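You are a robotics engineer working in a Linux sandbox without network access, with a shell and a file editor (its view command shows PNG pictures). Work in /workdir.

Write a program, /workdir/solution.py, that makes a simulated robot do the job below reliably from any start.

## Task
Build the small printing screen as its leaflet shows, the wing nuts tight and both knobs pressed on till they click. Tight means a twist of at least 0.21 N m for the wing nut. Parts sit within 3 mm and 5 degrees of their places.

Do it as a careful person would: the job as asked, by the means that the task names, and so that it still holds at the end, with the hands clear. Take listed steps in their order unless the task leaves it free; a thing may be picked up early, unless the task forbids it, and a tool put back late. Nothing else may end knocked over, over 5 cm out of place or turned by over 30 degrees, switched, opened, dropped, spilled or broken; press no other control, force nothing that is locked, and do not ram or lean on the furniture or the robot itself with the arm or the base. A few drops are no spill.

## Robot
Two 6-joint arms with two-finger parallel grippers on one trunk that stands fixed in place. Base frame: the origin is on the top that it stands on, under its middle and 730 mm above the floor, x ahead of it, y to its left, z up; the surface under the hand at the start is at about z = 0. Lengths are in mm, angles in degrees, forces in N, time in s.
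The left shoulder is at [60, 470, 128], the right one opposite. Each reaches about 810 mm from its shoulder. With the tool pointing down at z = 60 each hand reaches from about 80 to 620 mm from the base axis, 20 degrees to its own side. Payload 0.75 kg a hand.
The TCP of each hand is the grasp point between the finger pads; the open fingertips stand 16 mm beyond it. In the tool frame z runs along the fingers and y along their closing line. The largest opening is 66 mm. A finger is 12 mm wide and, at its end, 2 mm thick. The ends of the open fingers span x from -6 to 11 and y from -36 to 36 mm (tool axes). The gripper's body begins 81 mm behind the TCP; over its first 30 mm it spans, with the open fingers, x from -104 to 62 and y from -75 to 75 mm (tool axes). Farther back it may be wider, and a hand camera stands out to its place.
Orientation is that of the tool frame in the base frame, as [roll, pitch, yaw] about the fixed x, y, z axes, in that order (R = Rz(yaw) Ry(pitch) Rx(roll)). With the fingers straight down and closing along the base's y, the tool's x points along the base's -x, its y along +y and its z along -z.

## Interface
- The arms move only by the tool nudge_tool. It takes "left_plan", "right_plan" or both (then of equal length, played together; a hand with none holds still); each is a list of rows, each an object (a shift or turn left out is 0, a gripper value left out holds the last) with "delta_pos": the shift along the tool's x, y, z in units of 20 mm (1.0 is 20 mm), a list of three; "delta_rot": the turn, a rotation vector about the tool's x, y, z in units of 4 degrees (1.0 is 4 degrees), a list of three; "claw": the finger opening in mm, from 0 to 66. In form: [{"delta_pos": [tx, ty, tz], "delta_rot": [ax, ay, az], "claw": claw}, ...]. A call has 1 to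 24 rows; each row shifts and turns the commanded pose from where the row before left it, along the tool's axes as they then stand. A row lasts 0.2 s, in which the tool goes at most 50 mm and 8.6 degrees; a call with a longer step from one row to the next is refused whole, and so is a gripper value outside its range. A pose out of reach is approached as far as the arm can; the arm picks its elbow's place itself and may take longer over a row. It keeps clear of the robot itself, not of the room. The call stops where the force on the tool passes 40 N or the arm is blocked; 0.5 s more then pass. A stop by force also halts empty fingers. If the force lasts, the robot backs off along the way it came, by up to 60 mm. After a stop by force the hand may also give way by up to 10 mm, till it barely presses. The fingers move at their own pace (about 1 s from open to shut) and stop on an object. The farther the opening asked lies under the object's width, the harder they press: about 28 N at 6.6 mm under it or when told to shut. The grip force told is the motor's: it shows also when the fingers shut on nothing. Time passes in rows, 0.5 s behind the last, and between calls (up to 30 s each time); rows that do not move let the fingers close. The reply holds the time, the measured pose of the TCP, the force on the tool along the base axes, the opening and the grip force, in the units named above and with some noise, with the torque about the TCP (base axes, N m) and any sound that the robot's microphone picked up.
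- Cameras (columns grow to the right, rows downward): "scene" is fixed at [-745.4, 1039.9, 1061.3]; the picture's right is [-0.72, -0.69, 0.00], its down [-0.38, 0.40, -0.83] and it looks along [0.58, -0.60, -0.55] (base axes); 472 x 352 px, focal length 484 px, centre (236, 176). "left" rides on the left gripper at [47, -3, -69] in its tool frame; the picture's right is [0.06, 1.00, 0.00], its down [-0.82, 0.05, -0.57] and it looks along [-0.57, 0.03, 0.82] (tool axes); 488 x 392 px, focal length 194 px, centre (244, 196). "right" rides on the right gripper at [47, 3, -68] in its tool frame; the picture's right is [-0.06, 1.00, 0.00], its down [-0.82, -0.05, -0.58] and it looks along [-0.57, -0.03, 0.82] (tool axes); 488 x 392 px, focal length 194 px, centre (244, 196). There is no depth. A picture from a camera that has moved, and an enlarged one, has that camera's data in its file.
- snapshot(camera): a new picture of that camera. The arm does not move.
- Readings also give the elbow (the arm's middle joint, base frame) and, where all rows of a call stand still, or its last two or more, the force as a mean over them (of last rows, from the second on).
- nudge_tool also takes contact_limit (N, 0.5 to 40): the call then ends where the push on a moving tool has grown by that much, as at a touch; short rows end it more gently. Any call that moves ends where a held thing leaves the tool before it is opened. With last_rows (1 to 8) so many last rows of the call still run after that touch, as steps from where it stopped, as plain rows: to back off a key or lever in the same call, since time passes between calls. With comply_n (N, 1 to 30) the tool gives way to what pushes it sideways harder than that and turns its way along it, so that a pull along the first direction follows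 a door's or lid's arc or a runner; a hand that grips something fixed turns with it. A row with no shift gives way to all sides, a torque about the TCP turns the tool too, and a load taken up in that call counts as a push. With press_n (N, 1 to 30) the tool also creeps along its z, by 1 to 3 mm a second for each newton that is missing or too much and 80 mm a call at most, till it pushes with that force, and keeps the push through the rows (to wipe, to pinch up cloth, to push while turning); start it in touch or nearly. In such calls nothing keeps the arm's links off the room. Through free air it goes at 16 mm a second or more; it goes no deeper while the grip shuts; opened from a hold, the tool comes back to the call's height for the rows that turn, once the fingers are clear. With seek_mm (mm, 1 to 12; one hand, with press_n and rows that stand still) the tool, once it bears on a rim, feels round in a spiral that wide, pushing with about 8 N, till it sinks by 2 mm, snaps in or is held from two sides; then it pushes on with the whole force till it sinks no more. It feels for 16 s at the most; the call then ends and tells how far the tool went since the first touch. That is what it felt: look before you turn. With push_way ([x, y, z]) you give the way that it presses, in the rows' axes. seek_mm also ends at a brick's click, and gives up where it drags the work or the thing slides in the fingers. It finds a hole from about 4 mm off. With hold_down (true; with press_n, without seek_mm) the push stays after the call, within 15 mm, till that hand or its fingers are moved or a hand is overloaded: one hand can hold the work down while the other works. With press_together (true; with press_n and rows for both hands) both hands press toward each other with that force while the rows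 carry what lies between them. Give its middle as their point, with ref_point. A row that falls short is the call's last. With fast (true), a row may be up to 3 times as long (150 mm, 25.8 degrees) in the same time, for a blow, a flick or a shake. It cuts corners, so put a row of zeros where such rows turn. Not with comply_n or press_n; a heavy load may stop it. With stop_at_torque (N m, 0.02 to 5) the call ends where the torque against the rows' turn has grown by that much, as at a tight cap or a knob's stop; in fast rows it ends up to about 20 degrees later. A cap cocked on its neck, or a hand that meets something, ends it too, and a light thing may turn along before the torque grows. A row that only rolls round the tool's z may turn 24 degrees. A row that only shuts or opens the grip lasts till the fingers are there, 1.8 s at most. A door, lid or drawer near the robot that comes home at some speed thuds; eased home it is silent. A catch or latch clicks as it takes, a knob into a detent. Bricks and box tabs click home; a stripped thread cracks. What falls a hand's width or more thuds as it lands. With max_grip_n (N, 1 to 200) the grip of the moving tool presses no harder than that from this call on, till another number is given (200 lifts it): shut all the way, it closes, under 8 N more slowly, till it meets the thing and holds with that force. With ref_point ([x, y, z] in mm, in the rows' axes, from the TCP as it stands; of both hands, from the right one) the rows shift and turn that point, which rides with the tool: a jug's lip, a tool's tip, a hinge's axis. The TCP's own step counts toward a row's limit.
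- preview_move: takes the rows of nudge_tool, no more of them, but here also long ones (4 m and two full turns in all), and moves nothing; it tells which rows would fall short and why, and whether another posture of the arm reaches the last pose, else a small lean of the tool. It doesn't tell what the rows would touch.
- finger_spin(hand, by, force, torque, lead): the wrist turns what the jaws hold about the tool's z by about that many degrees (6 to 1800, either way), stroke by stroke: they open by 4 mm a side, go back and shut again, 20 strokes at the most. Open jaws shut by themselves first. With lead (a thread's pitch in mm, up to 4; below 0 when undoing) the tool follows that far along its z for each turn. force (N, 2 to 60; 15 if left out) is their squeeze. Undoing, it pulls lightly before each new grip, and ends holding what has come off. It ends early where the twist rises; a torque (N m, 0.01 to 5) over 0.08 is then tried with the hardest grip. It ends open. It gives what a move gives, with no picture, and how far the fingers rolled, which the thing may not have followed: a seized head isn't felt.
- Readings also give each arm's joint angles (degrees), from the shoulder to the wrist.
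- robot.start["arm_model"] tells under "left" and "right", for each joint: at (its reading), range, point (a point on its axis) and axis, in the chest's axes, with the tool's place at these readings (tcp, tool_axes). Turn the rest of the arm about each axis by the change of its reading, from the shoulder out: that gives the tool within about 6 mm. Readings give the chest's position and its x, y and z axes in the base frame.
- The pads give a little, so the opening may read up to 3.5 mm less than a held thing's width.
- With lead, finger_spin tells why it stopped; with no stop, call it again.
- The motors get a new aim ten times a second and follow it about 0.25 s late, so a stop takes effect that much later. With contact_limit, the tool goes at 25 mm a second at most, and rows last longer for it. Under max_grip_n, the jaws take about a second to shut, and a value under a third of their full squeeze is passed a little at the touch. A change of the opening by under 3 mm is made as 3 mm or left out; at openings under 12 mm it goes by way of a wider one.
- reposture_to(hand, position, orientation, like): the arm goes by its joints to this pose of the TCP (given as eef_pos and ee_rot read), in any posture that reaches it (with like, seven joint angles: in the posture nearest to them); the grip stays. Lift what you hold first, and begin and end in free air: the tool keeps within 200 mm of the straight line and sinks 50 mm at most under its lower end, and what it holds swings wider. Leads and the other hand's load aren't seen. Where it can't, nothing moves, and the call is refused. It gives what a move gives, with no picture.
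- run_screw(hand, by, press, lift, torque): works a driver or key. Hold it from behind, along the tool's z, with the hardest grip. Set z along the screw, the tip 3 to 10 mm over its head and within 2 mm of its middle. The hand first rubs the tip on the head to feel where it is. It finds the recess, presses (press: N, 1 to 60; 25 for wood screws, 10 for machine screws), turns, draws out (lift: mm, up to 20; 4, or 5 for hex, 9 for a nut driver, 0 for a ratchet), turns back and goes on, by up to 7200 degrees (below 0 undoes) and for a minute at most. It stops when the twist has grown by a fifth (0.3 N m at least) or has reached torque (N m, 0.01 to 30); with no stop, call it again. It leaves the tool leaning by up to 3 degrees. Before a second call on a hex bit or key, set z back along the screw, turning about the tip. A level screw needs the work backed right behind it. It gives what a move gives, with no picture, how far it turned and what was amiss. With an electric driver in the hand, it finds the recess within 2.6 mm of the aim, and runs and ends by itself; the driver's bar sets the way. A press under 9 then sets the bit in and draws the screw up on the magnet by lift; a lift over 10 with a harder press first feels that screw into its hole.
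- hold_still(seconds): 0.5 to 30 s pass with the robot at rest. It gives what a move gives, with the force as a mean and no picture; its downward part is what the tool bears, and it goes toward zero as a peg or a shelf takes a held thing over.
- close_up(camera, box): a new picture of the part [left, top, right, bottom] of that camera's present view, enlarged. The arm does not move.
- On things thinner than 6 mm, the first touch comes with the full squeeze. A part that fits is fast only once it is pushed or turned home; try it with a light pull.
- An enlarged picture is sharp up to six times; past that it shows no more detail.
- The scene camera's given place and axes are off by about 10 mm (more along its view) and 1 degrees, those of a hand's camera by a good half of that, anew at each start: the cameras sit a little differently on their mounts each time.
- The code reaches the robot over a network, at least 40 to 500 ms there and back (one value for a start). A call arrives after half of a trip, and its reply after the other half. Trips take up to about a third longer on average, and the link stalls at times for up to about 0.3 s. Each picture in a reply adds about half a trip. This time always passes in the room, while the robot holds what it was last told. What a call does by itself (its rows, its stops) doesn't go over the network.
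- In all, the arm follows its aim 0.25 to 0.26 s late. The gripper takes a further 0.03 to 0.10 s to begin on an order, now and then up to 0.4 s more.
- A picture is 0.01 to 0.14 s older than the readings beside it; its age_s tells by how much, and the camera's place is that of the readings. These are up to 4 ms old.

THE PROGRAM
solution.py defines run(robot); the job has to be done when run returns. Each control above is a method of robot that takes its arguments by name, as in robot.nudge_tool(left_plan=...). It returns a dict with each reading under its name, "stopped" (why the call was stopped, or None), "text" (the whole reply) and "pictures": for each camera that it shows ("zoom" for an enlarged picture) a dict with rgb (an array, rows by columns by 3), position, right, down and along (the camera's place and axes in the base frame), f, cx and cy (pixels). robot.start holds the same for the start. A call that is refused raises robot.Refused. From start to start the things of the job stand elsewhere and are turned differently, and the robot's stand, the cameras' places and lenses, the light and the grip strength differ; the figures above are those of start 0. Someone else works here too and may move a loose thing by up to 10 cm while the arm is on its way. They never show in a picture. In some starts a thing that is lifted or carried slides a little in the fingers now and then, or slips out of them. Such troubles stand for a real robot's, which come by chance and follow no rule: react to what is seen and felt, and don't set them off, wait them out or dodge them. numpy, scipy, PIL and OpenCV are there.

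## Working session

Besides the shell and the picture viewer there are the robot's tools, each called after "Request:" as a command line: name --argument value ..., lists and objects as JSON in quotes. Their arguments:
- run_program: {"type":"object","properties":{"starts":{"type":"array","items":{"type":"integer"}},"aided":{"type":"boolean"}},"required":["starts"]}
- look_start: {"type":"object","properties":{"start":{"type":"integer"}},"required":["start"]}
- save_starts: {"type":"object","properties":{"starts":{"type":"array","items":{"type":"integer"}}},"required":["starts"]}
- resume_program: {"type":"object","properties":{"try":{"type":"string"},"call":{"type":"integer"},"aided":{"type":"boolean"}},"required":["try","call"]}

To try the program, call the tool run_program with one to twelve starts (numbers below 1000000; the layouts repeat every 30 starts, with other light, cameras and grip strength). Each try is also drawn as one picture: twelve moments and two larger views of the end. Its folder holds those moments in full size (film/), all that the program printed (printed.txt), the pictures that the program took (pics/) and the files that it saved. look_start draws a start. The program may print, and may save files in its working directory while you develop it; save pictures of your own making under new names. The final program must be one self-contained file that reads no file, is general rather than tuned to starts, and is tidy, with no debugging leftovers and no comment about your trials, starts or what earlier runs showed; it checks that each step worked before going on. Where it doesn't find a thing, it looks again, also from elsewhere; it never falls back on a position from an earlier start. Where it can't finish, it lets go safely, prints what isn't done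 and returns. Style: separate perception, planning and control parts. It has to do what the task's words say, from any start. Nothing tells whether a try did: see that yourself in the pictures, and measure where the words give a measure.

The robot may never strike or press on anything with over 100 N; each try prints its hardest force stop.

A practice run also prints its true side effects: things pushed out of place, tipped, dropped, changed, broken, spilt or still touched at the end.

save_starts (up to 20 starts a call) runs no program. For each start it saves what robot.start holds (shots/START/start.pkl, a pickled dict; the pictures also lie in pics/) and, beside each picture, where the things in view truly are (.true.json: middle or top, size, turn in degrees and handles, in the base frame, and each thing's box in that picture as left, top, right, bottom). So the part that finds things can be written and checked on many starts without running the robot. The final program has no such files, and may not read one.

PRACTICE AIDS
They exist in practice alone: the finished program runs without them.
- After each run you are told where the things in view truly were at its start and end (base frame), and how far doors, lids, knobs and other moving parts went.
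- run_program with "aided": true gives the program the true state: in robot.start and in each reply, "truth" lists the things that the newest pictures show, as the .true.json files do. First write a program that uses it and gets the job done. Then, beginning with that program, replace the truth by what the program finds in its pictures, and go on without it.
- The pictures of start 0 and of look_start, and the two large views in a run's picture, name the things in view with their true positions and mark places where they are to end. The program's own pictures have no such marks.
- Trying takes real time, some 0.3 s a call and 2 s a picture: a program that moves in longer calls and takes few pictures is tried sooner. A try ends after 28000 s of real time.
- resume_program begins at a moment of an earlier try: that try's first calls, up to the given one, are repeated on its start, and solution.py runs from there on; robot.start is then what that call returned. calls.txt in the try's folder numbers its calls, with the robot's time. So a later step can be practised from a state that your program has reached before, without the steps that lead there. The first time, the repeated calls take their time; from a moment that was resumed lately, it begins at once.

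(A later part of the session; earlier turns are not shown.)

```bash
cd /workdir && cat src/e_stock.py src/e_map.py | cut -c1-200
```

```text
# ======================================================================================
# Perception: telling the parts apart and taking stock
# ======================================================================================


def bar_from_strip(pictures, T, length):
    """The bar that a wooden strip on the map is, or None; where none fits flat, one may lie on something."""
    pictures = sorted(pictures, key=lambda p: norm(p.camera[:3, 3] - T[:3, 3]) + 1e3 * ~p.shows(T[None, :3, 3], 20)[0])[:3]
    fits = []
    for left, right in ((0, 0), (20, 0), (0, 20), (20, 20)):
        for kind in BARS:
            spare, propped = kind.size[0] - length, bool(left or right)
            if -45 < spare < 130:
                play = max(abs(spare) / 2, 8)
                slope = pose(rot_y(np.degrees(left - right) / (kind.size[0] - 40)), (0, 0, (left + right) / 2))
                starts = [T @ shift(way * play, aside) @ slope @ stance for way in (-1, 0, 1) for stance in kind.stances
                          for aside in ((0,) if propped else (0, -7, 7))]
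                spread = (3, 3, 4, 8, 8, 5) if propped else (0.5, 0.5, 4, 8, 8, 1)
                fit = best_fit(pictures, kind.model, starts, spread, (7, 5, 3, 2, 1.5))
                doubt = 0.04 * (tilt_of(fit.pose) > 20) + 0.05 * propped + 0.002 * abs(spare)
                fits.append((fit.quality - doubt, kind, fit.pose))
        if max((fit[0] for fit in fits), default=1) > 0.55:
            break
    quality, kind, T = max(fits, key=lambda fit: fit[0], default=(0, None, None))
    note('strip', length, len(fits), quality, kind and kind.name, *([T[:3, 3], tilt_of(T)] if kind else []))
    return Part(kind, T) if quality > 0.33 else None


def edge_directions(picture, scale):
    """The edges of a shrunk picture as complex numbers of the doubled angle, up to 1 long for clear edges."""
    small = cv2.resize(260 * picture.light ** 0.22, None, fx=scale, fy=scale, interpolation=cv2.INTER_AREA)
    across, down = (cv2.Sobel(small, -1, *order) / 4 for order in ((1, 0), (0, 1)))
    field = ((down - 1j * across) ** 2).sum(2)
    return gaussian_filter(field / (np.abs(field) + (1.5 * picture.faint) ** 2), 1.0)


def located(picture, model, starts, reach, tilt, blockers=()):
    """Slides each start's edges over a close-up, up to `reach` each way, and fits the few that match best."""
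    pixel, placed = 0.6, []
    scale, r = norm(picture.camera[:3, 3] - starts[0][:3, 3]) / picture.f / pixel, int(reach / pixel)
    field, near = np.pad(edge_directions(picture, scale), r + 1), 1 - 0.1 * (np.mgrid[-1:1:2j * r + 1j, -1:1:2j * r + 1j] ** 2).sum(0)
    for T in starts:
        X, along, weight = edge_samples(picture, model, T, blockers, 70)
        if len(X) > 15:
            uv = picture.project(apply(T, X))
            pattern = weight * (unit(picture.project(apply(T, X + 0.05 * along)) - uv) @ (1, -1j)) ** 2
            windows = (field[row:row + 2 * r + 1, column:column + 2 * r + 1] for column, row in (scale * uv).astype(int) + 1)
            score = near * sum(map(np.multiply, pattern, windows)).real / (weight.sum() + 5)
            slide = (np.array(np.unravel_index(score.argmax(), score.shape))[::-1] - r) / scale
            origin, moved_to = picture.on_plane(uv.mean(0) + np.array([(0, 0), slide]), apply(T, X)[:, 2].mean())
            placed.append((score.max(), shift(*moved_to - origin) @ T))
    placed.sort(key=lambda pair: -pair[0])
    fits = [fit_model([picture], model, T, (tilt, tilt, 15, 4, 4, 3), (first, 1.5, 1.5, 0.8, 0.4), None, blockers)
            for _, T in placed[:3] for first in (4, 2)]
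    return max(fits, key=lambda fit: fit.quality * min(1.0, fit.count / 60), default=Fit(starts[0]))


def yaws_of(kind, T):
    """The turns about the upright axis to try on a small part that rests like this."""
    return range(0, 360, 18) if abs(T[2, 2]) < 0.98 else range(-90, 90, 18) if kind is NUT else [0]


def is_plausible(picture, part, floors, blockers):
    """Whether a fitted small part is in sight, rests on something, and is colourless as metal or black plastic are.

    A washer on its edge must also be brighter than the shadow along a bar, which has its shape.
    """
    model = part.kind.model
    solids = [model.a[model.owner == k] for k, _ in model.solids]
    X = apply(part.pose, np.vstack([0.6 * points + 0.4 * points.mean(0) for points in solids]))
    shown = picture.shows(X) & ~picture.hidden(X, blockers)
    if shown.mean() < 0.3 or not any(-6 < model.lowest(part.pose) - floor < 13 for floor in floors):
        return False
    red, green, blue = np.log(picture.colours(picture.project(X[shown])[None])[0]).T
    dark = np.median(green) < np.log(np.median(picture.light[..., 1])) - 0.8
    return (np.abs(red - blue) < 0.65).mean() > 0.55 and not (dark and part.kind is WASHER and tilt_of(part.pose) > 55)


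def small_part_at(picture, p, floors, kinds, likely, blockers=()):
    """The small part of one of these kinds that a close-up shows near p on one of these floors, or None.

    The likely kind is favoured, and so is the upright stance: a flat washer also looks like a tilted one.
    """
    fits, sight = [], picture.project(p)
    for kind in sorted(kinds, key=lambda kind: kind is not likely):
        for stances, tilt, favour in ((kind.stances[:1], 1.2, 0.1), (kind.stances[1:], 5, 0)):
            starts = []
            for floor, stance in itertools.product(floors, stances):
                place = picture.on_plane(sight, floor + apply(stance, kind.middle)[2])
                starts += [flat_pose(*place[:2], yaw, floor) @ stance for yaw in yaws_of(kind, stance)]
            fit = located(picture, kind.model, starts, 18, tilt, blockers)
            part = Part(kind, fit.pose)
            quality = fit.quality * is_plausible(picture, part, floors, blockers)
            fits.append((quality + favour + 0.05 * (kind is likely), quality, part))
        if max(quality for _, quality, _ in fits) > 0.75:
            break
    note('fits', *[f'{part.kind.name} {quality:.2f}' for _, quality, part in fits])
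    return max((found for found in fits if found[1] > 0.5), key=lambda found: found[0], default=[None])[-1]


def refit(picture, kind, T, blockers):
    """A part's pose in a picture, given about where it is."""
    if kind in BARS:
        across, fits = unit(np.cross(UP, T[:3, 0])), []
        for sideways in ([0], [-12, 12, -24, 24]):
            starts = [shift(*y * across) @ T @ shift(x=x) for x in (0, -7, 7, -18, 18) for y in sideways]
            fits.append(best_fit([picture], kind.model, starts, (1, 1, 6, 6, 6, 2), (7, 5, 3, 2, 1.2), blockers))
            if fits[0].quality > 0.6:
                break
        return max(fits, key=lambda fit: fit.quality)
    fit = fit_model([picture], kind.model, T, (1, 1, 10, 5, 5, 2), (5, 3, 2, 1.5, 0.8, 0.4), None, blockers)
    if fit.quality < 0.7:
        starts = [turned_about(apply(T, kind.middle), rot_z(yaw)) @ T for yaw in yaws_of(kind, T)]
        again = located(picture, kind.model, starts, 10, 1, blockers)
        fit = again if again.quality > fit.quality + 0.03 else fit
    return fit


def near_misses(picture, kind, T):
    """Poses that a fit may have taken for this one: a bar slid along, or a washer's two rims mixed up."""
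    if kind in BARS:
        return [T @ shift(x=x) for x in sorted(range(-15, 16, 3), key=abs)]
    sight, right = unit(T[:3, 3] - picture.camera[:3, 3]), picture.camera[:3, 0]
    errors = itertools.product((0, -3, 3), (0, -5, 5)) if kind is WASHER else [(0, 0)]
    return [shift(*depth * sight) @ turned_about(T[:3, 3], rot_of(tilt * right)) @ T for depth, tilt in errors]


def fit_in_fingers(pictures, kind, held):
    """Where a part sits between the fingers, given where it was last; all poses are in the tool's frame."""
    search, prior = (5, 3, 2, 1.2, 0.7, 0.4), squared(kind, held)
    spread = (1 if kind in BARS else 2, 6, 2 if kind in BARS else 3, 4, 1, 4)
    fit = fit_model(pictures, kind.model, held, spread, search, prior)
    if fit.quality < 0.62:
        slides = [shift(x, 0, z) @ prior for x, z in ((7, 0), (-7, 0), (0, 6), (0, -5))]
        slides += [pose(rot_y(turn)) @ prior for turn in ((-8, 8, -17, 17) if kind in BARS else (-25, 25))]
        again = best_fit(pictures, kind.model, slides, (3, 12, 4, 6, 1, 5), search)
        fit = again if again.quality > fit.quality + 0.08 else fit
    T, search = fit.pose, (0.6, 0.4, 0.3)
    if kind in BARS:
        T, search = squared(kind, T) @ shift(x=(held[:3, 3] - T[:3, 3]) @ T[:3, 0]), (1.5, 1, 0.6, 0.4)
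    fits = [fit_model(pictures, kind.model, start, spread, search) for start in near_misses(pictures[0], kind, T)]
    return fits[int(np.argmax([fit.quality - 0.0015 * k for k, fit in enumerate(fits)]))]


def cells_of_parts(parts, margin):
    cells = np.zeros(GRID.shape[:2], bool)
    for foot, half_x, half_y, _ in (part.blocks()[0] for part in parts):
        cells |= cells_under(foot, half_x + margin, half_y + margin)
    return cells


def large_patches(mask, area):
    labels, stats = cv2.connectedComponentsWithStats(mask.astype(np.uint8))[1:3]
    return mask & (stats[labels, -1] * CELL ** 2 > area)


def rough_part(scene, p, shade):
    """A small part as far as the map tells: dark ones are knobs, those on the rest are washers."""
    floor = scene.floor_under(p)
    kind = KNOB if shade < -0.42 else WASHER if floor == RAIL_TOP else NUT
    return Part(kind, shift(p[0], p[1], floor), seen=False)


def plain_patches(scene, bars):
    """The cells of the bars' free tops, and those of the stencil."""
    corners = np.any([cells_under(scene.panel @ shift(x, y), 20, 20) for x, y in STUDS], axis=0)
    tops = cells_of_parts(bars, -2) & ~corners & ~cells_of_parts([part for part in scene.mounted() if part not in bars], 4)
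    loose_bars = cells_of_parts([part for part in scene.loose() if part.kind in BARS], 12)
    return tops & ~loose_bars, cells_under(scene.panel, 94, 64) & ~loose_bars


def cells_of_leaves(panel):
    return np.any([cells_within(panel, leaf) for leaf in LEAVES] + [cells_under(panel, 1, 58)], axis=0)


def take_in_spots(scene, spots, earlier):
    """Clear spots become parts, those seen closely before if they are still there; faint ones become hints."""
    scene.hints = []
    for strength, p, shade in spots:
        same = [part for part in earlier if part not in scene.parts and norm(part.middle[:2] - p) < 10]
        part = same[0] if same else rough_part(scene, p, shade)
        (scene.parts if same or strength > 0.25 else scene.hints).append(part)


def find_panel_again(scene, pictures):
    """Follows the panel where it has been moved."""
    model = scene.assembly()[0]
    fits = [find_panel(picture, scene.panel, model) for picture in sorted(pictures, key=lambda p: -int(stencil_mask(p).sum()))[:5]]
    best = max((fit for fit in fits if fit), key=lambda fit: fit.quality, default=None)
    note('panel again', [fit and round(float(fit.quality), 2) for fit in fits], best and pose_error(best.pose, scene.panel))
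    scene.move_panel(levelled(best.pose if best else scene.panel, 0))


def survey_table(scene, room, pictures):
    """Fills in the scene and the room's limits from pictures of the whole table."""
    find_panel_again(scene, pictures)
    frame = [part for part in scene.mounted() if part.kind in BARS]
    earlier = [part for part in scene.loose() if part.seen_closely and part.kind in SMALL_PARTS]
    table = TableMap(pictures, cells_of_parts(frame, 0), cells_under(scene.panel, 58, 66))
    panel = cells_under(scene.panel, 136, 106)
    board = table.board(grown(panel, 8))
    if board.any():
        middle, (a, b), angle = cv2.minAreaRect(GRID[board].astype(np.float32))
        scene.rest = flat_pose(*middle, angle + 90 * (b > a))
    bulky = opened(table.seen & ~table.bare & ~table.wood & ~panel & ~board, 44)
    strips = table.strips(grown(bulky, 6) | grown(board, 4) | cells_of_parts(frame, 10))
    bars = [bar for bar in (bar_from_strip(pictures, T, length) for T, length in strips) if bar]
    scene.parts = scene.mounted() + bars
    known = panel | grown(board, 4) | cells_of_parts(bars, 12)
    fixed = bulky | large_patches(grown(opened(table.seen & ~table.bare & ~known, 8), 3), 2600)
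    room.take_limits(fixed, table.seen)
    scene.elbow_room = distances(fixed | board | ~table.seen)
    spots = table.spots(known & ~board | grown(fixed, 8), plain_patches(scene, frame), cells_of_leaves(scene.panel))
    note('spots', *[f'{s:.2f}{p}' for s, p, _ in spots if room.on_table(p)][:16])
    take_in_spots(scene, [spot for spot in spots if room.on_table(spot[1])], earlier)
    scene.adopt_seated()
# ======================================================================================
# Perception: the table seen from above
# ======================================================================================

CELL = 2.0
GREY = np.array([0.13, 0.13])
STRIP = np.interp(np.abs(np.arange(-22, 23, CELL)), (0, 9, 14, 17, 22), (1, 1, 0, -0.5, -0.3))
GRID = np.stack(np.meshgrid(np.arange(-40, 760, CELL), np.arange(-900, 760, CELL), indexing="ij"), -1)


def cells_of(X):
    """Row and column of the map's cells under these points."""
    cells = np.round((np.asarray(X)[..., :2] - GRID[0, 0]) / CELL).astype(int)
    return tuple(np.moveaxis(np.clip(cells, 0, np.array(GRID.shape[:2]) - 1), -1, 0))


def cells_within(T, outline):
    corners = np.round(16 * (apply(T, flat(outline, 0))[:, :2] - GRID[0, 0]) / CELL).astype(np.int32)
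    return cv2.fillConvexPoly(np.zeros(GRID.shape[:2], np.uint8), corners[:, ::-1].copy(), 1, shift=4) > 0


def cells_under(T, half_x, half_y):
    return cells_within(T, rectangle(half_x, half_y))


def distances(mask):
    """How far (mm) each cell is from the mask."""
    return CELL * np.minimum(cv2.distanceTransform((~mask).astype(np.uint8), cv2.DIST_L2, 5), 1e3)


def grown(mask, margin):
    return distances(mask) <= margin


def opened(mask, width):
    """The parts of a mask that are at least this wide."""
    return grown(distances(~mask) > width / 2, width / 2)


def filled(mask):
    outlines, _ = cv2.findContours(mask.astype(np.uint8), cv2.RETR_EXTERNAL, cv2.CHAIN_APPROX_NONE)
    return cv2.drawContours(np.zeros(mask.shape, np.uint8), outlines, -1, 1, -1) > 0


def tints(picture):
    """Redness, blueness and brightness (all as logarithms) of each pixel; NaN where a finger is."""
    light = np.log(cv2.GaussianBlur(picture.rgb.astype(np.float32), (0, 0), 0.7) + 4)
    tint = np.dstack([light[..., 0] - light[..., 1], light[..., 2] - light[..., 1], light[..., 1]])
    coarse = np.ones(picture.size[::-1] // 4)
    rays = np.c_[(4 * pixels_of(coarse) - picture.centre) / picture.f, np.ones(coarse.size)]
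    hidden = picture.hidden(apply(picture.camera, 150 * rays)).reshape(coarse.shape).astype(np.uint8)
    tint[cv2.resize(cv2.dilate(hidden, np.ones((3, 3))), tuple(picture.size)) > 0] = np.nan
    return tint


def table_tint(pictures):
    """The table's redness and blueness: the commonest in these pictures."""
    values = np.concatenate([tints(picture)[::3, ::3, :2].reshape(-1, 2) for picture in pictures])
    middle = np.nanmedian(values, axis=0)
    for _ in range(4):
        middle = values[np.linalg.norm(values - middle, axis=1) < 0.06].mean(0)
    return middle


def is_wood(red, blue):
    return (red - blue > 0.13) & (red > 0.06) & (red + blue > -0.2)


class TableMap:
    """Tints, less the table's own, just above the table, the frame and the print, as most of the pictures show them."""

    def __init__(self, pictures, frame, printed):
        X = np.dstack([GRID, np.select([frame, printed], [FRAME_TOP + 3, PANEL_TOP], 7.0)])
        sides, layers = {picture.side for picture in pictures}, []
        usual = {side: table_tint([picture for picture in pictures if picture.side == side]) for side in sides}
        for picture in pictures:
            tint = tints(picture)
            tint[..., :2] -= usual[picture.side]
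            bare = np.linalg.norm(tint[..., :2], axis=2) < 0.07
            tint[..., 2] -= np.median(tint[..., 2][bare]) if bare.any() else np.nanmedian(tint[..., 2])
            uv = picture.project(X).astype(np.float32) - 0.5
            layer = cv2.remap(tint, uv[..., 0], uv[..., 1], cv2.INTER_LINEAR, borderValue=(np.nan,) * 3)
            sight = unit(picture.camera[:3, 3] - X)
            behind = np.any([frame[cells_of(X + sight * rise / sight[..., 2:])] for rise in (7, 15)], axis=0)
            layer[(sight[..., 2] < 0.5) | behind & ~frame] = np.nan
            layers.append(layer)
        layers = np.array(layers)
        wooden = is_wood(layers[..., 0], layers[..., 1]).sum(0)
        layers.sort(axis=0)
        count = np.isfinite(layers).sum(0, keepdims=True)
        middle = sum(np.take_along_axis(layers, np.maximum(k, 0), 0)[0] for k in ((count - 1) // 2, count // 2)) / 2
        self.seen = count[0, ..., 0] > 0
        self.red, self.blue, self.light = np.moveaxis(np.nan_to_num(middle), 2, 0)
        self.wood = is_wood(self.red, self.blue)
        self.solid_wood = wooden > 0.82 * count[0, ..., 0]
        self.bare = self.seen & (np.hypot(self.red, self.blue) < 0.1)

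    def board(self, known):
        """The cells of the washers' rest: wood outside the known cells that is much wider than a bar."""
        wood = self.wood & ~known
        wide = filled(opened(wood, 6))
        count, labels = cv2.connectedComponents(opened(wide, 84).astype(np.uint8))
        shares = [wood[labels == k].mean() for k in range(1, count)]
        if max(shares, default=0) < 0.5:
            return np.zeros_like(wood)
        return grown(labels == 1 + np.argmax(shares), 24) & wide

    def strips(self, known):
        """Pose and length of each straight wooden strip outside the known cells."""
        found, wood = [], self.solid_wood & ~known
        for _ in range(8):
            labels, stats = cv2.connectedComponentsWithStats(opened(wood, 12).astype(np.uint8))[1:3]
            if len(stats) < 2 or stats[1:, -1].max() * CELL ** 2 < 1800:
                break
            X = GRID[labels == 1 + stats[1:, -1].argmax()]
            angles = np.radians(np.arange(0, 180, 1.5))
            across = X @ [-np.sin(angles), np.cos(angles)]
            lines = [(np.convolve(np.bincount(((a - a.min()) / CELL).astype(int), minlength=25), STRIP, "same"), a)
                     for a in across.T]
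            k = int(np.argmax([votes.max() for votes, _ in lines]))
            votes, a = lines[k]
            T = flat_pose(*X[np.abs(a - a.min() - CELL * (votes.argmax() + 0.5)) < 16].mean(0), np.degrees(angles[k]))
            steps = np.arange(-270, 271, CELL)
            axis = sum((self.wood & ~known)[cells_of(apply(T, np.c_[steps, 0 * steps + y, steps]))] for y in (-6, 0, 6))
            ends = np.r_[steps[0], steps[np.convolve(axis, np.ones(3), "same") < 3], steps[-1]]
            low, high = ends[ends <= 0].max(), ends[ends >= 0].min()
            found.append((T @ shift(x=(low + high) / 2), high - low - 2 * CELL))
            wood = wood & ~cells_under(found[-1][0], (high - low) / 2 + 6, 21)
        return found

    def spots(self, known, patches, leaves):
        """Strength, place and brightness of the grey or black spots, the clearest first.

        They are looked for outside the known cells, and on some patches that each have one colour of their own
        but for the printed leaves.
        """
        def above_surroundings(values, scale):
            coded = np.clip(128 + values * scale, 0, 255).astype(np.uint8)
            return values - (cv2.medianBlur(coded, 35) - 128.0) / scale
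        light = above_surroundings(self.light, 80)
        grey = np.minimum(above_surroundings(self.blue, 400), self.blue + 0.12 * cv2.blur(self.wood * 1.0, (25, 25)))
        mark = np.clip(grey / 0.08 - 0.25, 0, 1) * (self.red > -0.1)
        mark = np.minimum(mark + np.clip(-light / 0.2 - 1.7, 0, 1) * ~grown(self.wood, 10), 1) * (self.seen & ~known)
        for patch in filter(np.any, (patch & self.seen for patch in patches)):
            tint = np.c_[self.red[patch], self.blue[patch]]
            usual = np.median(tint, axis=0)
            mark[patch] = np.clip(3 * (tint - usual) @ (GREY - usual) / norm(GREY - usual) ** 2 - 0.6, 0, 1)
        near_leaves = grown(leaves, 2)
        mark[near_leaves] = np.clip(2.6 - np.hypot(self.red - GREY[0], self.blue - GREY[1]) / 0.05, 0, 1)[near_leaves]
        strength = cv2.GaussianBlur(mark, (0, 0), 4) - cv2.GaussianBlur(mark, (0, 0), 12)
        peaks = (strength == cv2.dilate(strength, np.ones((13, 13)))) & (strength > 0.08)
        shade = cv2.GaussianBlur(mark * light, (0, 0), 4) / (cv2.GaussianBlur(mark, (0, 0), 4) + 1e-6)
        return sorted(zip(strength[peaks], GRID[peaks], shade[peaks]), key=lambda spot: -spot[0])
```

```bash
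cd /workdir && dev/n.sh 053_start9 479 99999 220 | grep -vE "^[0-9]+ (panel [0-9]|hold|settled|pins)" | head -60; cat runs/053_start9/printed.txt | tail -12
```

```text
488 offset [0.4 -1.2 -0.1] landed [0.1 -0.8 -0.3]
488 on pins [-0.3 -0.6] 0.21
508 offset [3.3 -0 0.1] landed [3.6 0.2 0.2]
508 on pins [-0.3 -0.4] 0.24
526 offset [-0.1 0.5 -1.1] landed [-1.2 0.3 -1]
526 on pins [-2 -3.5] 0.62
529 slid [1.3 0 2.9 -0.1 -0.2 -0]
530 ends 0.64 [-6.2 -3.5] [-5.5 -0.3]
534 check short bar 0.6 284 [2.9 1.6 -6 -0.1 -0 -0.1]
534 sits False [2.9 1.6 -6 -0.1 -0 -0.1]
534 SETBACK a short bar does not sit right
612 panel again [0.75, 0.74, 0.81, 0.74, 0.7] [-1 1.5 -0.6 0.4 -0.8 -0.2]
612 spots 0.65[264 -534] 0.63[636 -444] 0.61[296 318] 0.59[282 376] 0.58[350 392] 0.57[366 332] 0.50[170 -368] 0.50[496 -532] 0.48[156 -314] 0.43[542 -308] 0.19[50 -592] 0.18[286 18] 0.15[404 44] 0.10[562 -572]
612 survey [364.7 -56.8] -77.62 wall -632.0 knob[264 -534 15] knob[636 -444 15] washer[296 318 18] washer[282 376 18] washer[350 392 18] washer[366 332 18] wing nut[170 -368 9] wing nut[496 -532 9] wing nut[156 -314 9] w
612 SETBACK no short bar is in sight and within reach
646 view blocked a pose is out of reach
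681 view blocked a pose is out of reach
681 panel again [0.77, 0.73, 0.54, 0.64, 0.56] [0.2 -1.2 1.2 -0.2 0.3 0.1]
681 spots 0.65[264 -530] 0.64[634 -438] 0.60[294 318] 0.59[366 332] 0.59[282 372] 0.59[352 388] 0.49[170 -368] 0.45[156 -314] 0.44[540 -308] 0.44[496 -532] 0.19[288 18] 0.15[434 -138] 0.14[502 518] 0.12[336 -160] 0.12[40
681 survey [364.9 -58] -77.56 wall -634.0 knob[264 -530 15] knob[634 -438 15] washer[294 318 18] washer[366 332 18] washer[282 372 18] washer[352 388 18] wing nut[170 -368 9] wing nut[156 -314 9] wing nut[540 -308 9] win
681 SETBACK no short bar is in sight and within reach
758 panel again [0.72, 0.71, None, 0.61, 0.6] [0.3 0.4 -0.3 -0.7 -0.3 -0.2]
758 spots 0.65[264 -534] 0.63[634 -440] 0.61[364 332] 0.60[296 316] 0.60[280 376] 0.58[350 392] 0.52[172 -368] 0.46[156 -314] 0.45[496 -532] 0.44[540 -308] 0.16[366 36] 0.15[288 18] 0.14[308 24] 0.12[404 42] 0.11[562 -57
758 survey [365.1 -57.7] -77.75 wall -634.0 knob[264 -534 15] knob[634 -440 15] washer[364 332 18] washer[296 316 18] washer[280 376 18] washer[350 392 18] wing nut[172 -368 9] wing nut[156 -314 9] wing nut[496 -532 9] w
758 SETBACK no short bar is in sight and within reach
833 panel again [0.75, 0.73, 0.8, 0.72, 0.7] [-0 1 -0.3 0.1 -0.8 0.1]
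833 spots 0.65[264 -534] 0.63[636 -444] 0.61[296 318] 0.60[282 376] 0.58[350 390] 0.57[366 332] 0.51[172 -368] 0.48[496 -534] 0.46[542 -308] 0.46[156 -314] 0.18[288 18] 0.16[404 44] 0.12[46 -594] 0.10[562 -572] 0.08[208 
833 survey [365.1 -56.6] -77.64 wall -632.0 knob[264 -534 15] knob[636 -444 15] washer[296 318 18] washer[282 376 18] washer[350 390 18] washer[366 332 18] wing nut[172 -368 9] wing nut[496 -534 9] wing nut[542 -308 9] w
833 SETBACK no short bar is in sight and within reach
867 view blocked a pose is out of reach
902 view blocked a pose is out of reach
902 panel again [0.75, 0.74, 0.54, 0.62, 0.54] [-0.2 -1.4 1.4 -0.2 0.3 0]
902 spots 0.65[264 -530] 0.64[634 -438] 0.59[294 318] 0.59[366 332] 0.58[352 388] 0.58[282 372] 0.48[170 -368] 0.46[156 -314] 0.44[496 -532] 0.43[540 -308] 0.18[288 18] 0.16[434 -138] 0.14[504 520] 0.13[336 -160] 0.12[37
902 survey [364.9 -58] -77.64 wall -634.0 knob[264 -530 15] knob[634 -438 15] washer[294 318 18] washer[366 332 18] washer[352 388 18] washer[282 372 18] wing nut[170 -368 9] wing nut[156 -314 9] wing nut[496 -532 9] win
902 SETBACK no short bar is in sight and within reach
979 panel again [0.71, 0.7, 0.66, 0.62, 0.57] [0.3 0.6 -0.6 0.1 -0.8 -0.1]
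979 spots 0.65[264 -534] 0.63[634 -442] 0.61[364 332] 0.60[296 316] 0.60[280 376] 0.58[350 392] 0.52[172 -368] 0.46[156 -314] 0.44[496 -532] 0.43[540 -308] 0.18[306 24] 0.14[366 38] 0.12[562 -572] 0.12[402 44] 0.10[342 -
979 survey [365.2 -57.5] -77.7 wall -634.0 knob[264 -534 15] knob[634 -442 15] washer[364 332 18] washer[296 316 18] washer[280 376 18] washer[350 392 18] wing nut[172 -368 9] wing nut[156 -314 9] wing nut[496 -532 9] wi
979 SETBACK no short bar is in sight and within reach
Trying again: a short bar does not sit right.
Trying again: no short bar is in sight and within reach.
Trying again: no short bar is in sight and within reach.
Trying again: no short bar is in sight and within reach.
Trying again: no short bar is in sight and within reach.
Trying again: no short bar is in sight and within reach.
Trying again: no short bar is in sight and within reach.
Not done: 1 of the short bars.
Not done: 4 of the washers.
Not done: 4 of the wing nuts.
Not done: 2 of the knobs.
```

```bash
cd /workdir && cat src/b_parts.py src/b_models.py | cut -c1-200
```

```text
# ======================================================================================
# The kinds of parts, their places on the panel, and what is known about the table
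# ======================================================================================


class Kind:
    """A kind of part.

    Its seats are poses on the panel. The pins that it goes on are given in a seat's frame, and `drop`
    is the height over the seat at which it meets their tips. Besides upright it can rest in the given
    stances, and it rights itself when it is let go with a tilt of up to `topple`.
    """

    def __init__(self, name, model, size, seats, pins, drop, stances=(), topple=0):
        self.name, self.model, self.seats = name, model, seats
        self.pins, self.drop, self.topple = Model(pins), drop, topple
        self.size = np.array(size, float)
        self.middle = np.array([0, 0, size[2] / 2])
        self.corners = np.array(list(itertools.product((-0.5, 0.5), (-0.5, 0.5), (0, 1)))) * self.size
        self.stances = [self.resting(R) for R in (np.eye(3), *stances)]

    def resting(self, R):
        """The pose with this orientation that has its middle over the origin and touches the height 0."""
        return pose(R, (*-(R @ self.middle)[:2], -self.model.lowest(pose(R))))


FRAME_TOP = PANEL_TOP + BAR_HEIGHT
WASHER_TOP = FRAME_TOP + WASHER_HEIGHT
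LONG_BAR = Kind("long bar", bar_model(130, 0), (260, 28, 20), [shift(0, y, PANEL_TOP) for y in (86, -86)],
                stud(116, 0, PANEL_TOP) + stud(-116, 0, PANEL_TOP), STUD_TOP - PANEL_TOP,
                [rot_x(90), rot_x(-90), rot_x(180)], 45)
SHORT_BAR = Kind("short bar", bar_model(100, 10, *peg(BAR_HEIGHT)), (200, 28, 32),
                 [flat_pose(x, 0, 90, PANEL_TOP) for x in (116, -116)],
                 stud(86, 0, PANEL_TOP) + stud(-86, 0, PANEL_TOP), STUD_TOP - PANEL_TOP - 10, [rot_x(90), rot_x(-90)], 45)
WASHER = Kind("washer", washer_model(), (22, 22, WASHER_HEIGHT), [shift(x, y, FRAME_TOP) for x, y in STUDS],
              stud(base=FRAME_TOP), STUD_TOP - FRAME_TOP, [rot_x(tilt) for tilt in (25, 50, 72, 90)], 60)
NUT = Kind("wing nut", nut_model(), (33, 14, 18), [shift(x, y, WASHER_TOP) for x, y in STUDS],
           stud(base=WASHER_TOP), STUD_TOP - WASHER_TOP,
           [rot_x(90), rot_x(119), rot_x(90) @ rot_z(23), rot_x(90) @ rot_z(-23), rot_x(180)], 27)
KNOB = Kind("knob", knob_model(), (28, 28, 30), [shift(x, 0, FRAME_TOP) for x in (116, -116)],
            peg(0), PEG_HEIGHT, [rot_x(77), rot_x(180)], 15)
BARS, SMALL_PARTS = (LONG_BAR, SHORT_BAR), (WASHER, NUT, KNOB)
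LEAFLET_ORDER = BARS + SMALL_PARTS
BOARD_TOP, RAIL_TOP = 7.0, 17.0


def pin_places(kind):
    """Where the pins go through a part."""
    return np.array([(x * (kind.size[0] / 2 - 14), 0, 0) for x in ((1, -1) if kind in BARS else (0,))], float)


class Part:
    """One part: loose, or on a seat of the panel, and there perhaps made fast."""

    def __init__(self, kind, T, seen=True):
        self.kind, self.pose, self.seen_closely = kind, T, seen
        self.seat, self.fast = None, False

    @property
    def middle(self):
        return apply(self.pose, self.kind.middle)

    @property
    def upright(self):
        return tilt_of(self.pose) < 20

    def blocks(self):
        """Upright boxes round the part: each the pose of its foot, half length, half width and top."""
        T, corners = self.pose, self.kind.corners
        foot = flat_pose(*self.middle[:2], yaw_of(T) if abs(T[2, 0]) < 0.9 else 0)
        boxes = []
        if self.kind is SHORT_BAR:
            corners = np.minimum(corners, (np.inf, np.inf, BAR_HEIGHT))
            tip = apply(T, (0, 0, BAR_HEIGHT + PEG_HEIGHT - 4))
            boxes.append((shift(*tip[:2]), 5, 5, tip[2] + 4))
        corners = apply(inverse(foot) @ T, corners)
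        if not self.seen_closely:
            return [(foot, 17, 17, corners[:, 2].max())]
        low, high = corners.min(0), corners.max(0)
        return [(foot @ shift(*(low + high)[:2] / 2), *(high - low)[:2] / 2, high[2])] + boxes

    def outline(self):
        """Points on the table round the part's edge."""
        foot, half_x, half_y, _ = self.blocks()[0]
        along = np.linspace(-half_x, half_x, int(half_x / 8) + 2)
        return apply(foot, [(x, y, 0) for x in along for y in (-half_y, half_y)])


def gap_to_blocks(X, blocks):
    """How far the points stay beside or above the boxes."""
    if not len(blocks) or not len(X):
        return np.inf
    feet, half_x, half_y, top = (np.array(column) for column in zip(*blocks))
    Y = (X[None, :, :2] - feet[:, None, :2, 3]) @ feet[:, :2, :2]
    beside = np.abs(Y) - np.c_[half_x, half_y][:, None]
    beside = np.linalg.norm(np.maximum(beside, 0), axis=2) + np.minimum(beside.max(2), 0)
    return float(np.maximum(beside, X[:, 2] - top[:, None]).min())


def panel_block(T):
    return T, 130, 100, PANEL_TOP


class Scene:
    """The panel, the parts, the washers' rest, and a map of the distance to all other things on the table.

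    The hints are places worth a close look when a part is missing.
    """

    def __init__(self):
        self.panel, self.rest, self.elbow_room = None, None, None
        self.parts, self.hints = [], []

    def move_panel(self, T):
        for part in self.mounted():
            part.pose = T @ inverse(self.panel) @ part.pose
        self.panel = T

    def seat_pose(self, kind, seat):
        return self.panel @ kind.seats[seat]

    def is_at_seat(self, part, seat):
        """Whether a part's pose is that of a seat; a wing nut or a knob that is not fast yet may stand higher."""
        pins = pin_places(part.kind)
        places = apply(inverse(self.seat_pose(part.kind, seat)) @ part.pose, pins)
        across = np.linalg.norm(np.abs(places[:, :2]) - np.abs(pins[:, :2]), axis=1).max()
        highest = part.kind.drop + 3 if part.kind in (NUT, KNOB) and not part.fast else 4
        return part.upright and across < (8 if part.kind is NUT else 5) and -5 < places[:, 2].max() < highest

    def snap_to_seat(self, part):
        """Gives a mounted part its seat's pose; a wing nut keeps its turn and its height on the thread."""
        seat = self.seat_pose(part.kind, part.seat)
        height = np.clip(part.pose[2, 3] - seat[2, 3], 0, part.kind.drop) * (part.kind in (NUT, KNOB) and not part.fast)
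        part.pose = flat_pose(*seat[:2, 3], yaw_of(part.pose), seat[2, 3] + height) if part.kind is NUT else shift(z=height) @ seat

    def adopt_seated(self):
        """Counts the loose parts that were seen on an open seat as mounted."""
        for part in self.loose():
            for seat in self.open_seats(part.kind):
                if part.seen_closely and self.is_at_seat(part, seat):
                    part.seat, part.fast = seat, part.kind in (*BARS, WASHER)
                    self.snap_to_seat(part)

    def loose(self, kind=None):
        return [part for part in self.parts if part.seat is None and kind in (None, part.kind)]

    def mounted(self, kind=None):
        return [part for part in self.parts if part.seat is not None and kind in (None, part.kind)]

    def open_seats(self, kind):
        taken = [part.seat for part in self.mounted(kind)]
        return [seat for seat in range(len(kind.seats)) if seat not in taken]

    def unfinished_seats(self, kind):
        finished = [part.seat for part in self.mounted(kind) if part.fast]
        return [seat for seat in range(len(kind.seats)) if seat not in finished]

    def blocks(self, without=()):
        blocks = [(self.panel @ shift(x, y), 3, 3, STUD_TOP) for x, y in STUDS]
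        blocks += [] if self.rest is None else [(self.rest @ shift(y=y), 75, 5.5, RAIL_TOP) for y in (31, -31)]
        return blocks + [block for part in self.parts if part not in without for block in part.blocks()]

    def blockers(self, without=(), margin=0.5):
        return [(part.kind.model, part.pose, margin) for part in self.parts if part not in without and part.seen_closely]

    def before(self, part):
        """The things that may hide a part: the studs, and the parts that it does not rest on."""
        foot = part.kind.model.lowest(part.pose)
        below = [other for other in self.parts if other.blocks()[0][3] < foot + 4]
        return [(PANEL, self.panel, 0.3)] + self.blockers([part] + below)

    def assembly(self):
        """The model of the panel with its bars and washers, and those parts."""
        parts = [part for part in self.mounted() if part.kind in (*BARS, WASHER)]
        pieces = [moved(piece, part.kind.seats[part.seat]) for part in parts for piece in part.kind.model.pieces]
        return Model(PANEL.pieces + pieces), parts

    def floors_near(self, p):
        """The heights at which a small part near this point may rest."""
        floors = {self.floor_under(p + step) for step in flat([(0, 0), *rectangle(6, 6)], 0)}
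        return sorted(floors | ({BOARD_TOP} if RAIL_TOP in floors else set()))

    def floor_under(self, p, without=()):
        """The height of whatever lies under a point."""
        floors = [panel_block(self.panel)]
        floors += [part.blocks()[0] for part in self.parts if part.kind in BARS and part not in without]
        if self.rest is not None:
            floors.append((self.rest, 75, 55, RAIL_TOP))
        point = np.array([[p[0], p[1], -1e3]])
        return max([0.0] + [floor[3] for floor in floors if gap_to_blocks(point, [floor]) <= 0])
# ======================================================================================
# Part models: convex pieces and drawn lines, to be matched with edges in the pictures
# ======================================================================================


class Solid:
    """A convex hull whose edges are rounded by adding a ball to it."""

    def __init__(self, points, rounding=0.0, crease=1.0, weight=1.0):
        points = np.asarray(points, float)
        hull = ConvexHull(points)
        normals = hull.equations[:, :3]
        self.planes = np.unique(np.round(hull.equations, 5), axis=0) - [0, 0, 0, rounding]
        self.edges = []
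        for face, neighbours in enumerate(hull.neighbors):
            for corner, other in enumerate(neighbours):
                flatness = normals[face] @ normals[other]
                if other > face and flatness < 0.99999:
                    a, b = points[np.delete(hull.simplices[face], corner)]
                    self.edges.append((a, b, normals[face], normals[other], rounding,
                                       weight, weight * crease * (flatness < 0.85)))

    def hides(self, eye, X, margin):
        """Which of the points lie behind or in this solid, grown by the margin."""
        at_eye = self.planes[:, :3] @ eye + self.planes[:, 3] - margin
        rate = (X - eye) @ self.planes[:, :3].T
        t = -at_eye / np.where(np.abs(rate) < 1e-9, 1e-9, rate)
        enter = np.where(rate < 0, t, 0).max(1)
        return enter < np.where(rate >= 0, t, 1).min(1)

    def faces_touched(self, X):
        depth = X @ self.planes[:, :3].T + self.planes[:, 3]
        return (depth.max(1) < 0.05) * (depth > -1.2).sum(1)


class Line:
    """An outline on a face, such as a hole or a print."""

    planes = None

    def __init__(self, points, normal=(0, 0, 1), weight=1.0, closed=True):
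        normal = unit(np.array(normal, float))
        ends = np.roll(points, -1, 0) if closed else points[1:]
        self.edges = [(a, b, normal, normal, 0.0, weight, weight) for a, b in zip(points, ends)]


def moved(piece, T):
    """A copy of a solid or a line at another pose."""
    other, R = copy.copy(piece), T[:3, :3]
    other.edges = [(apply(T, a), apply(T, b), R @ n1, R @ n2, *rest) for a, b, n1, n2, *rest in piece.edges]
    if piece.planes is not None:
        other.planes = piece.planes @ inverse(T)
    return other


class Model:
    def __init__(self, pieces):
        self.pieces = pieces
        self.solids = [(k, piece) for k, piece in enumerate(pieces) if piece.planes is not None]
        rows = []
        for k, piece in enumerate(pieces):
            for a, b, *rest in piece.edges:
                cuts = np.linspace(a, b, int(norm(b - a) / 6) + 2)
                rows += [(p, q, *rest, k) for p, q in zip(cuts, cuts[1:])]
        (self.a, self.b, self.n1, self.n2, self.rounding, self.outline_weight, self.crease_weight,
         self.owner) = (np.array(column) for column in zip(*rows))

    def lowest(self, T):
        return float((apply(T, self.a)[:, 2] - self.rounding).min())

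    def hides(self, eye, X, margin):
        hidden = np.zeros(len(X), bool)
        for _, solid in self.solids:
            hidden |= solid.hides(eye, X, margin)
        return hidden

    def edges_seen_from(self, eye):
        """Ends, weights and pieces of the outlines and creases that face the eye."""
        ray = eye - (self.a + self.b) / 2
        front1 = (self.n1 * ray).sum(1) + self.rounding > 0
        front2 = (self.n2 * ray).sum(1) + self.rounding > 0
        outline = front1 != front2
        slant = np.minimum((self.n1 * unit(ray)).sum(1), (self.n2 * unit(ray)).sum(1))
        weight = np.where(outline, self.outline_weight, self.crease_weight * (slant > 0.12))
        out = unit(self.n1 + self.n2)
        across = unit(np.cross(self.b - self.a, ray))
        across *= np.sign((across * out).sum(1, keepdims=True))
        bulge = np.where(outline[:, None], across, out) * self.rounding[:, None]
        keep = weight > 0
        return (self.a + bulge)[keep], (self.b + bulge)[keep], weight[keep], self.owner[keep]

    def self_hidden(self, eye, X, owner):
        hidden = np.zeros(len(X), bool)
        for k, solid in self.solids:
            other = owner != k
            drawn = np.array([piece.planes is None for piece in self.pieces])[owner]
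            hidden |= other & solid.hides(eye, X, -0.1)
            hidden |= other & ~drawn & (solid.faces_touched(X) == 1)
        return hidden


def circle(radius, z, x=0.0, y=0.0, sides=32):
    a = np.radians(np.arange(sides) * 360 / sides)
    return np.c_[x + radius * np.cos(a), y + radius * np.sin(a), np.full(sides, z)]


def turned(profile, x=0.0, y=0.0, sides=32, **style):
    """A body of revolution from (radius, height) pairs."""
    return Solid(np.vstack([circle(r, z, x, y, sides) for r, z in profile]), **style)


def box(half_x, half_y, low, high, rounding=0.0, x=0.0, y=0.0, **style):
    r = rounding
    corners = itertools.product((x + r - half_x, x + half_x - r), (y + r - half_y, y + half_y - r),
                                (low + r, high - r))
    return Solid(list(corners), rounding, **style)


def flat(points, z):
    return np.c_[np.array(points, float), np.full(len(points), z)]


def rectangle(half_x, half_y):
    return np.array([(half_x, half_y), (-half_x, half_y), (-half_x, -half_y), (half_x, -half_y)], float)


STUDS = rectangle(116, 86)
PANEL_TOP, PRINT_TOP, STUD_TOP = 2.0, 1.2, 30.2
BAR_HEIGHT, PEG_HEIGHT, WASHER_HEIGHT = 20.0, 12.0, 2.5
LEAVES = [np.array(leaf) * (mirror, 1) for mirror in (1, -1) for leaf in (
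    [(3.3, -42.2), (30.3, -37.1), (43.5, -17.7), (19.2, -21.5)],
    [(3.3, -19.2), (25.8, -14.3), (36.9, 5.1), (16.2, 1.2)],
    [(3.4, 3.5), (21.2, 8.4), (30.3, 27.9), (13.3, 24.2)],
    [(3.3, 26.2), (16.5, 31.2), (23.6, 50.7), (10.5, 47.0)])]
NUT_WING = [(5.1, 1.3), (10.8, 3), (16.5, 11.3), (16.3, 15), (15.4, 17.1), (13.7, 18), (10.5, 17.9), (9.3, 17.2), (5, 7.5)]
WING_TIPS = np.array([(16.5, 0, 13), (-16.5, 0, 13)])


def stud(x=0.0, y=0.0, base=0.0):
    """A stud, with heights counted from `base` above the table."""
    shank = turned([(3, PANEL_TOP - base), (3, STUD_TOP - 1.7 - base), (2, STUD_TOP - base)], x, y, 24, crease=0)
    return [shank, Line(circle(2, STUD_TOP - base, x, y, 24), weight=2)]


def peg(foot):
    top = foot + PEG_HEIGHT
    return [turned([(4, foot), (4, top - 1.7), (2.8, top)], sides=24, crease=0), Line(circle(2.8, top, sides=24), weight=2)]


def panel_model():
    leaves = [Line(flat(leaf, PRINT_TOP)) for leaf in LEAVES]
    outlines = [Line(flat(rectangle(130, 100), PANEL_TOP), weight=0.4), Line(flat(rectangle(102, 72), PANEL_TOP - 0.1))]
    return Model(outlines + leaves + [piece for x, y in STUDS for piece in stud(x, y)])


def bar_model(half, low, *extras):
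    """A bar whose lapped ends keep the ten millimetres above `low`; the shoulders' edges hardly show."""
    body = box(half - 28.9, 14, 0, BAR_HEIGHT, 0.5, crease=0.4)
    body.edges = [edge for edge in body.edges if edge[0][1] == edge[1][1]]
    pieces = [body, *extras]
    for way in (1, -1):
        pieces += [box(14.45, 14, low, low + 10, 0.5, way * (half - 14.45), crease=0.4),
                   Line(circle(3.8, low + 10, way * (half - 14)), weight=3),
                   Line(circle(3.8, low, way * (half - 14)), (0, 0, -1), 3)]
    return Model(pieces)


def washer_model():
    return Model([turned([(11, 0), (11, WASHER_HEIGHT)], sides=48, crease=0.6), Line(circle(3.35, WASHER_HEIGHT))])


def nut_model():
    wings = [Solid([(mirror * x, y, z) for x, z in NUT_WING for y in (-1.3, 1.3)], crease=0.2) for mirror in (1, -1)]
    return Model([turned([(7, 0), (7, 8)], crease=0.5), Line(circle(3.1, 0), (0, 0, -1), 0.5),
                  Line(circle(3.1, 8), weight=0.5)] + wings)


def knob_model():
    return Model([turned([(8.9, 0), (8.9, 17.2)], crease=0), turned([(10.7, 19.5), (10.7, 26.7)], rounding=3.3, crease=0)])


PANEL = panel_model()
FINGERTIP, PAD_MIDDLE = 15.5, 3.5
FINGER_OUTLINE = np.array([(12.95, 12.7, -8), (8.43, 1.56, 16.05), (8.61, -0.06, 15.46),
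                           (-1.23, -0.15, 15.25), (-9.65, 2.23, -8)])
FINGER = Model([Solid([(8.5, 1.6, 16), (8.6, 0, 15.5), (-1.2, -0.1, 15.3), (-1.2, 1.6, 16),
                       (22.5, 36, -58), (22.5, 7, -58), (-28, 7.3, -58), (-28, 36, -58)]),
                Solid([(x, y, z) for x, z in ((20, -33), (29, -46), (33, -60), (33, -75), (-28, -75), (-28, -58))
                       for y in (7, 36)])])


def finger_outlines(gap):
    return Model([Line((FINGER_OUTLINE + (0, gap / 2, 0)) * (1, side, 1), (1, 0, -1), closed=False)
                  for side in (1, -1)])


def finger_blockers(tool, gap):
    return [(FINGER, tool @ np.diag([1.0, side, 1, 1]) @ shift(y=gap / 2), 0.7) for side in (1, -1)]
```

```bash
cd /workdir && cat dev/ks.py; ls runs/053_start9 | grep -E "k_0(3[3-9]|5[2-4])" | grep jpg | tr '\n' ' '; python3 dev/ks.py 053_start9 525 545 '*'; grep -v "^#" runs/053_start9/replies.txt | tail -5 | cut -c1-300; ls runs/053_start9 | grep -v "^k_" 
```

```text
import sys,glob,cv2,numpy as np
run=sys.argv[1]; lo=int(sys.argv[2]) if len(sys.argv)>2 else 0; hi=int(sys.argv[3]) if len(sys.argv)>3 else 99999
pat=sys.argv[4] if len(sys.argv)>4 else ''
fs=[f for f in sorted(glob.glob(f'/workdir/runs/{run}/k_*{pat}*.jpg')) if lo<=int(f.split('/k_')[1][:4])<=hi]
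ims=[cv2.resize(cv2.imread(f),(488,392)) for f in fs][:20]; cols=min(len(ims),3 if len(ims)<=6 else 4 if len(ims)<=12 else 5)
S=np.zeros((392*((len(ims)+cols-1)//cols),488*cols,3),np.uint8)
for k,i in enumerate(ims): S[k//cols*392:k//cols*392+392,k%cols*488:k%cols*488+488]=i
s=min(1,1400/S.shape[1]); cv2.imwrite('/workdir/pics/m.png',cv2.resize(S,None,fx=s,fy=s,interpolation=cv2.INTER_AREA)); print(len(fs))
k_0330_panel.jpg k_0333_hold.jpg k_0333_pins.jpg k_0333_pinsb.jpg k_0342_hold.jpg k_0350_panel.jpg k_0353_hold.jpg k_0353_pins.jpg k_0353_pinsb.jpg k_0360_hold.jpg k_0368_panel.jpg k_0371_hold.jpg k_0371_pins.jpg k_0371_pinsb.jpg k_0380_hold.jpg k_0388_panel.jpg k_0391_hold.jpg k_0391_pins.jpg k_0391_pinsb.jpg k_0399_hold.jpg k_0521_hold.jpg k_0521_pins.jpg k_0521_pinsb.jpg k_0528_hold.jpg k_0531_ends.jpg k_0535_panel.jpg k_0536_check.jpg 4
976 nudge r t=1101.1 n=21  p=[245.5, -198.1, 226.4] F=[2.1, 3.0, 1.0] M=[0.0, 0.04, 0.0] gap=65.9 0.1 
979 nudge r t=1103.9 n=8  p=[358.0, -326.8, 225.0] F=[1.9, 1.0, 2.7] M=[0.05, 0.1, -0.02] gap=65.9 0.1 
981 nudge r t=1111.6 n=2  p=[357.7, -327.2, 224.0] F=[0.5, 0.5, 1.6] M=[-0.04, 0.12, -0.02] gap=65.9 0.1 
983 nudge r t=1117.3 n=24  p=[369.3, -388.3, 234.8] F=[5.3, 1.9, 1.3] M=[0.02, -0.11, -0.02] gap=65.9 0.0 
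985 nudge r t=1118.3 n=1  p=[369.2, -388.9, 234.8] F=[4.0, 0.6, 0.3] M=[-0.01, -0.15, -0.03] gap=65.9 0.0 
calls.pkl
calls.txt
ck_0146_longbar.bin
ck_0189_longbar.bin
ck_0227_shortbar.bin
ck_0309_shortbar.bin
ck_0613_shortbar.bin
ck_0682_shortbar.bin
ck_0759_shortbar.bin
ck_0834_shortbar.bin
ck_0903_shortbar.bin
ck_0980_shortbar.bin
film
film.png
pics
printed.txt
replies.txt
solution.py
```

View /workdir/pics/m.png

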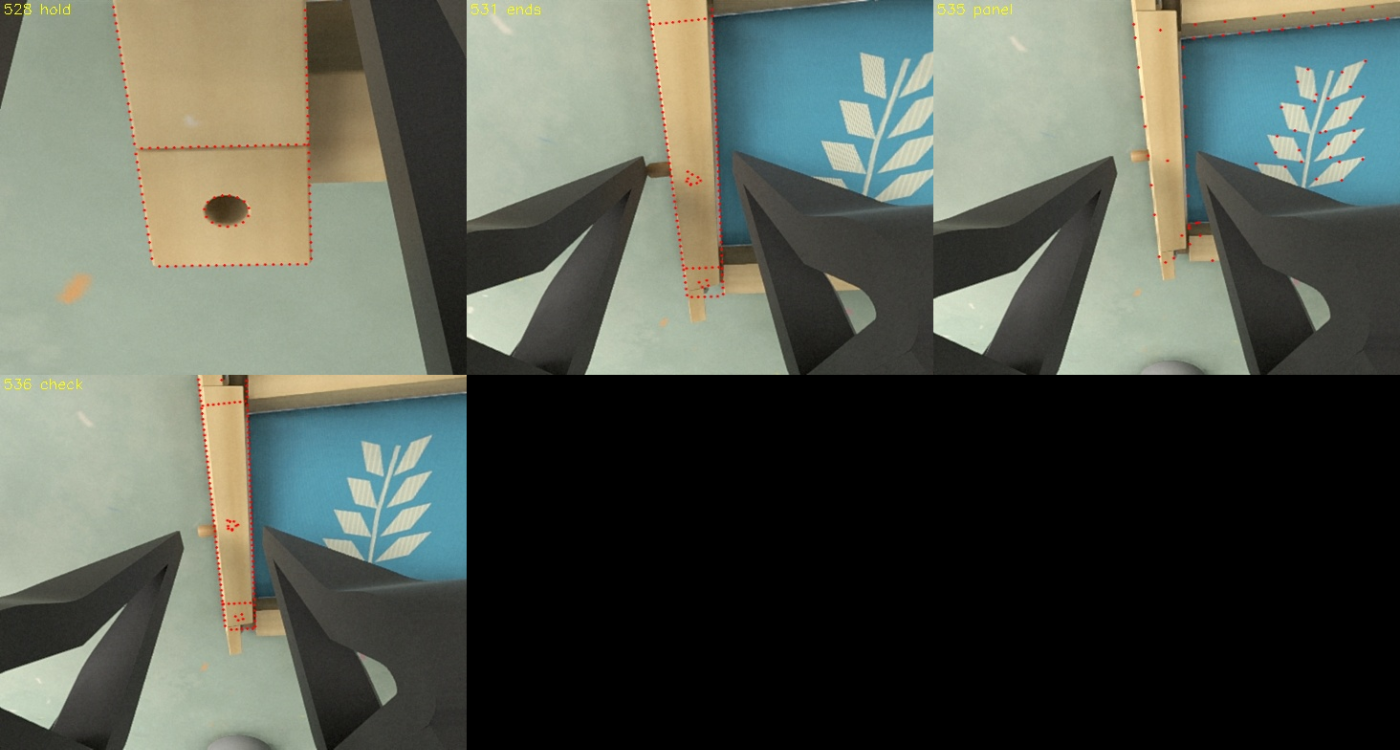

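```bash
cd /workdir && python3 dev/ks.py 053_start9 329 381 ''
```

```text
15
```

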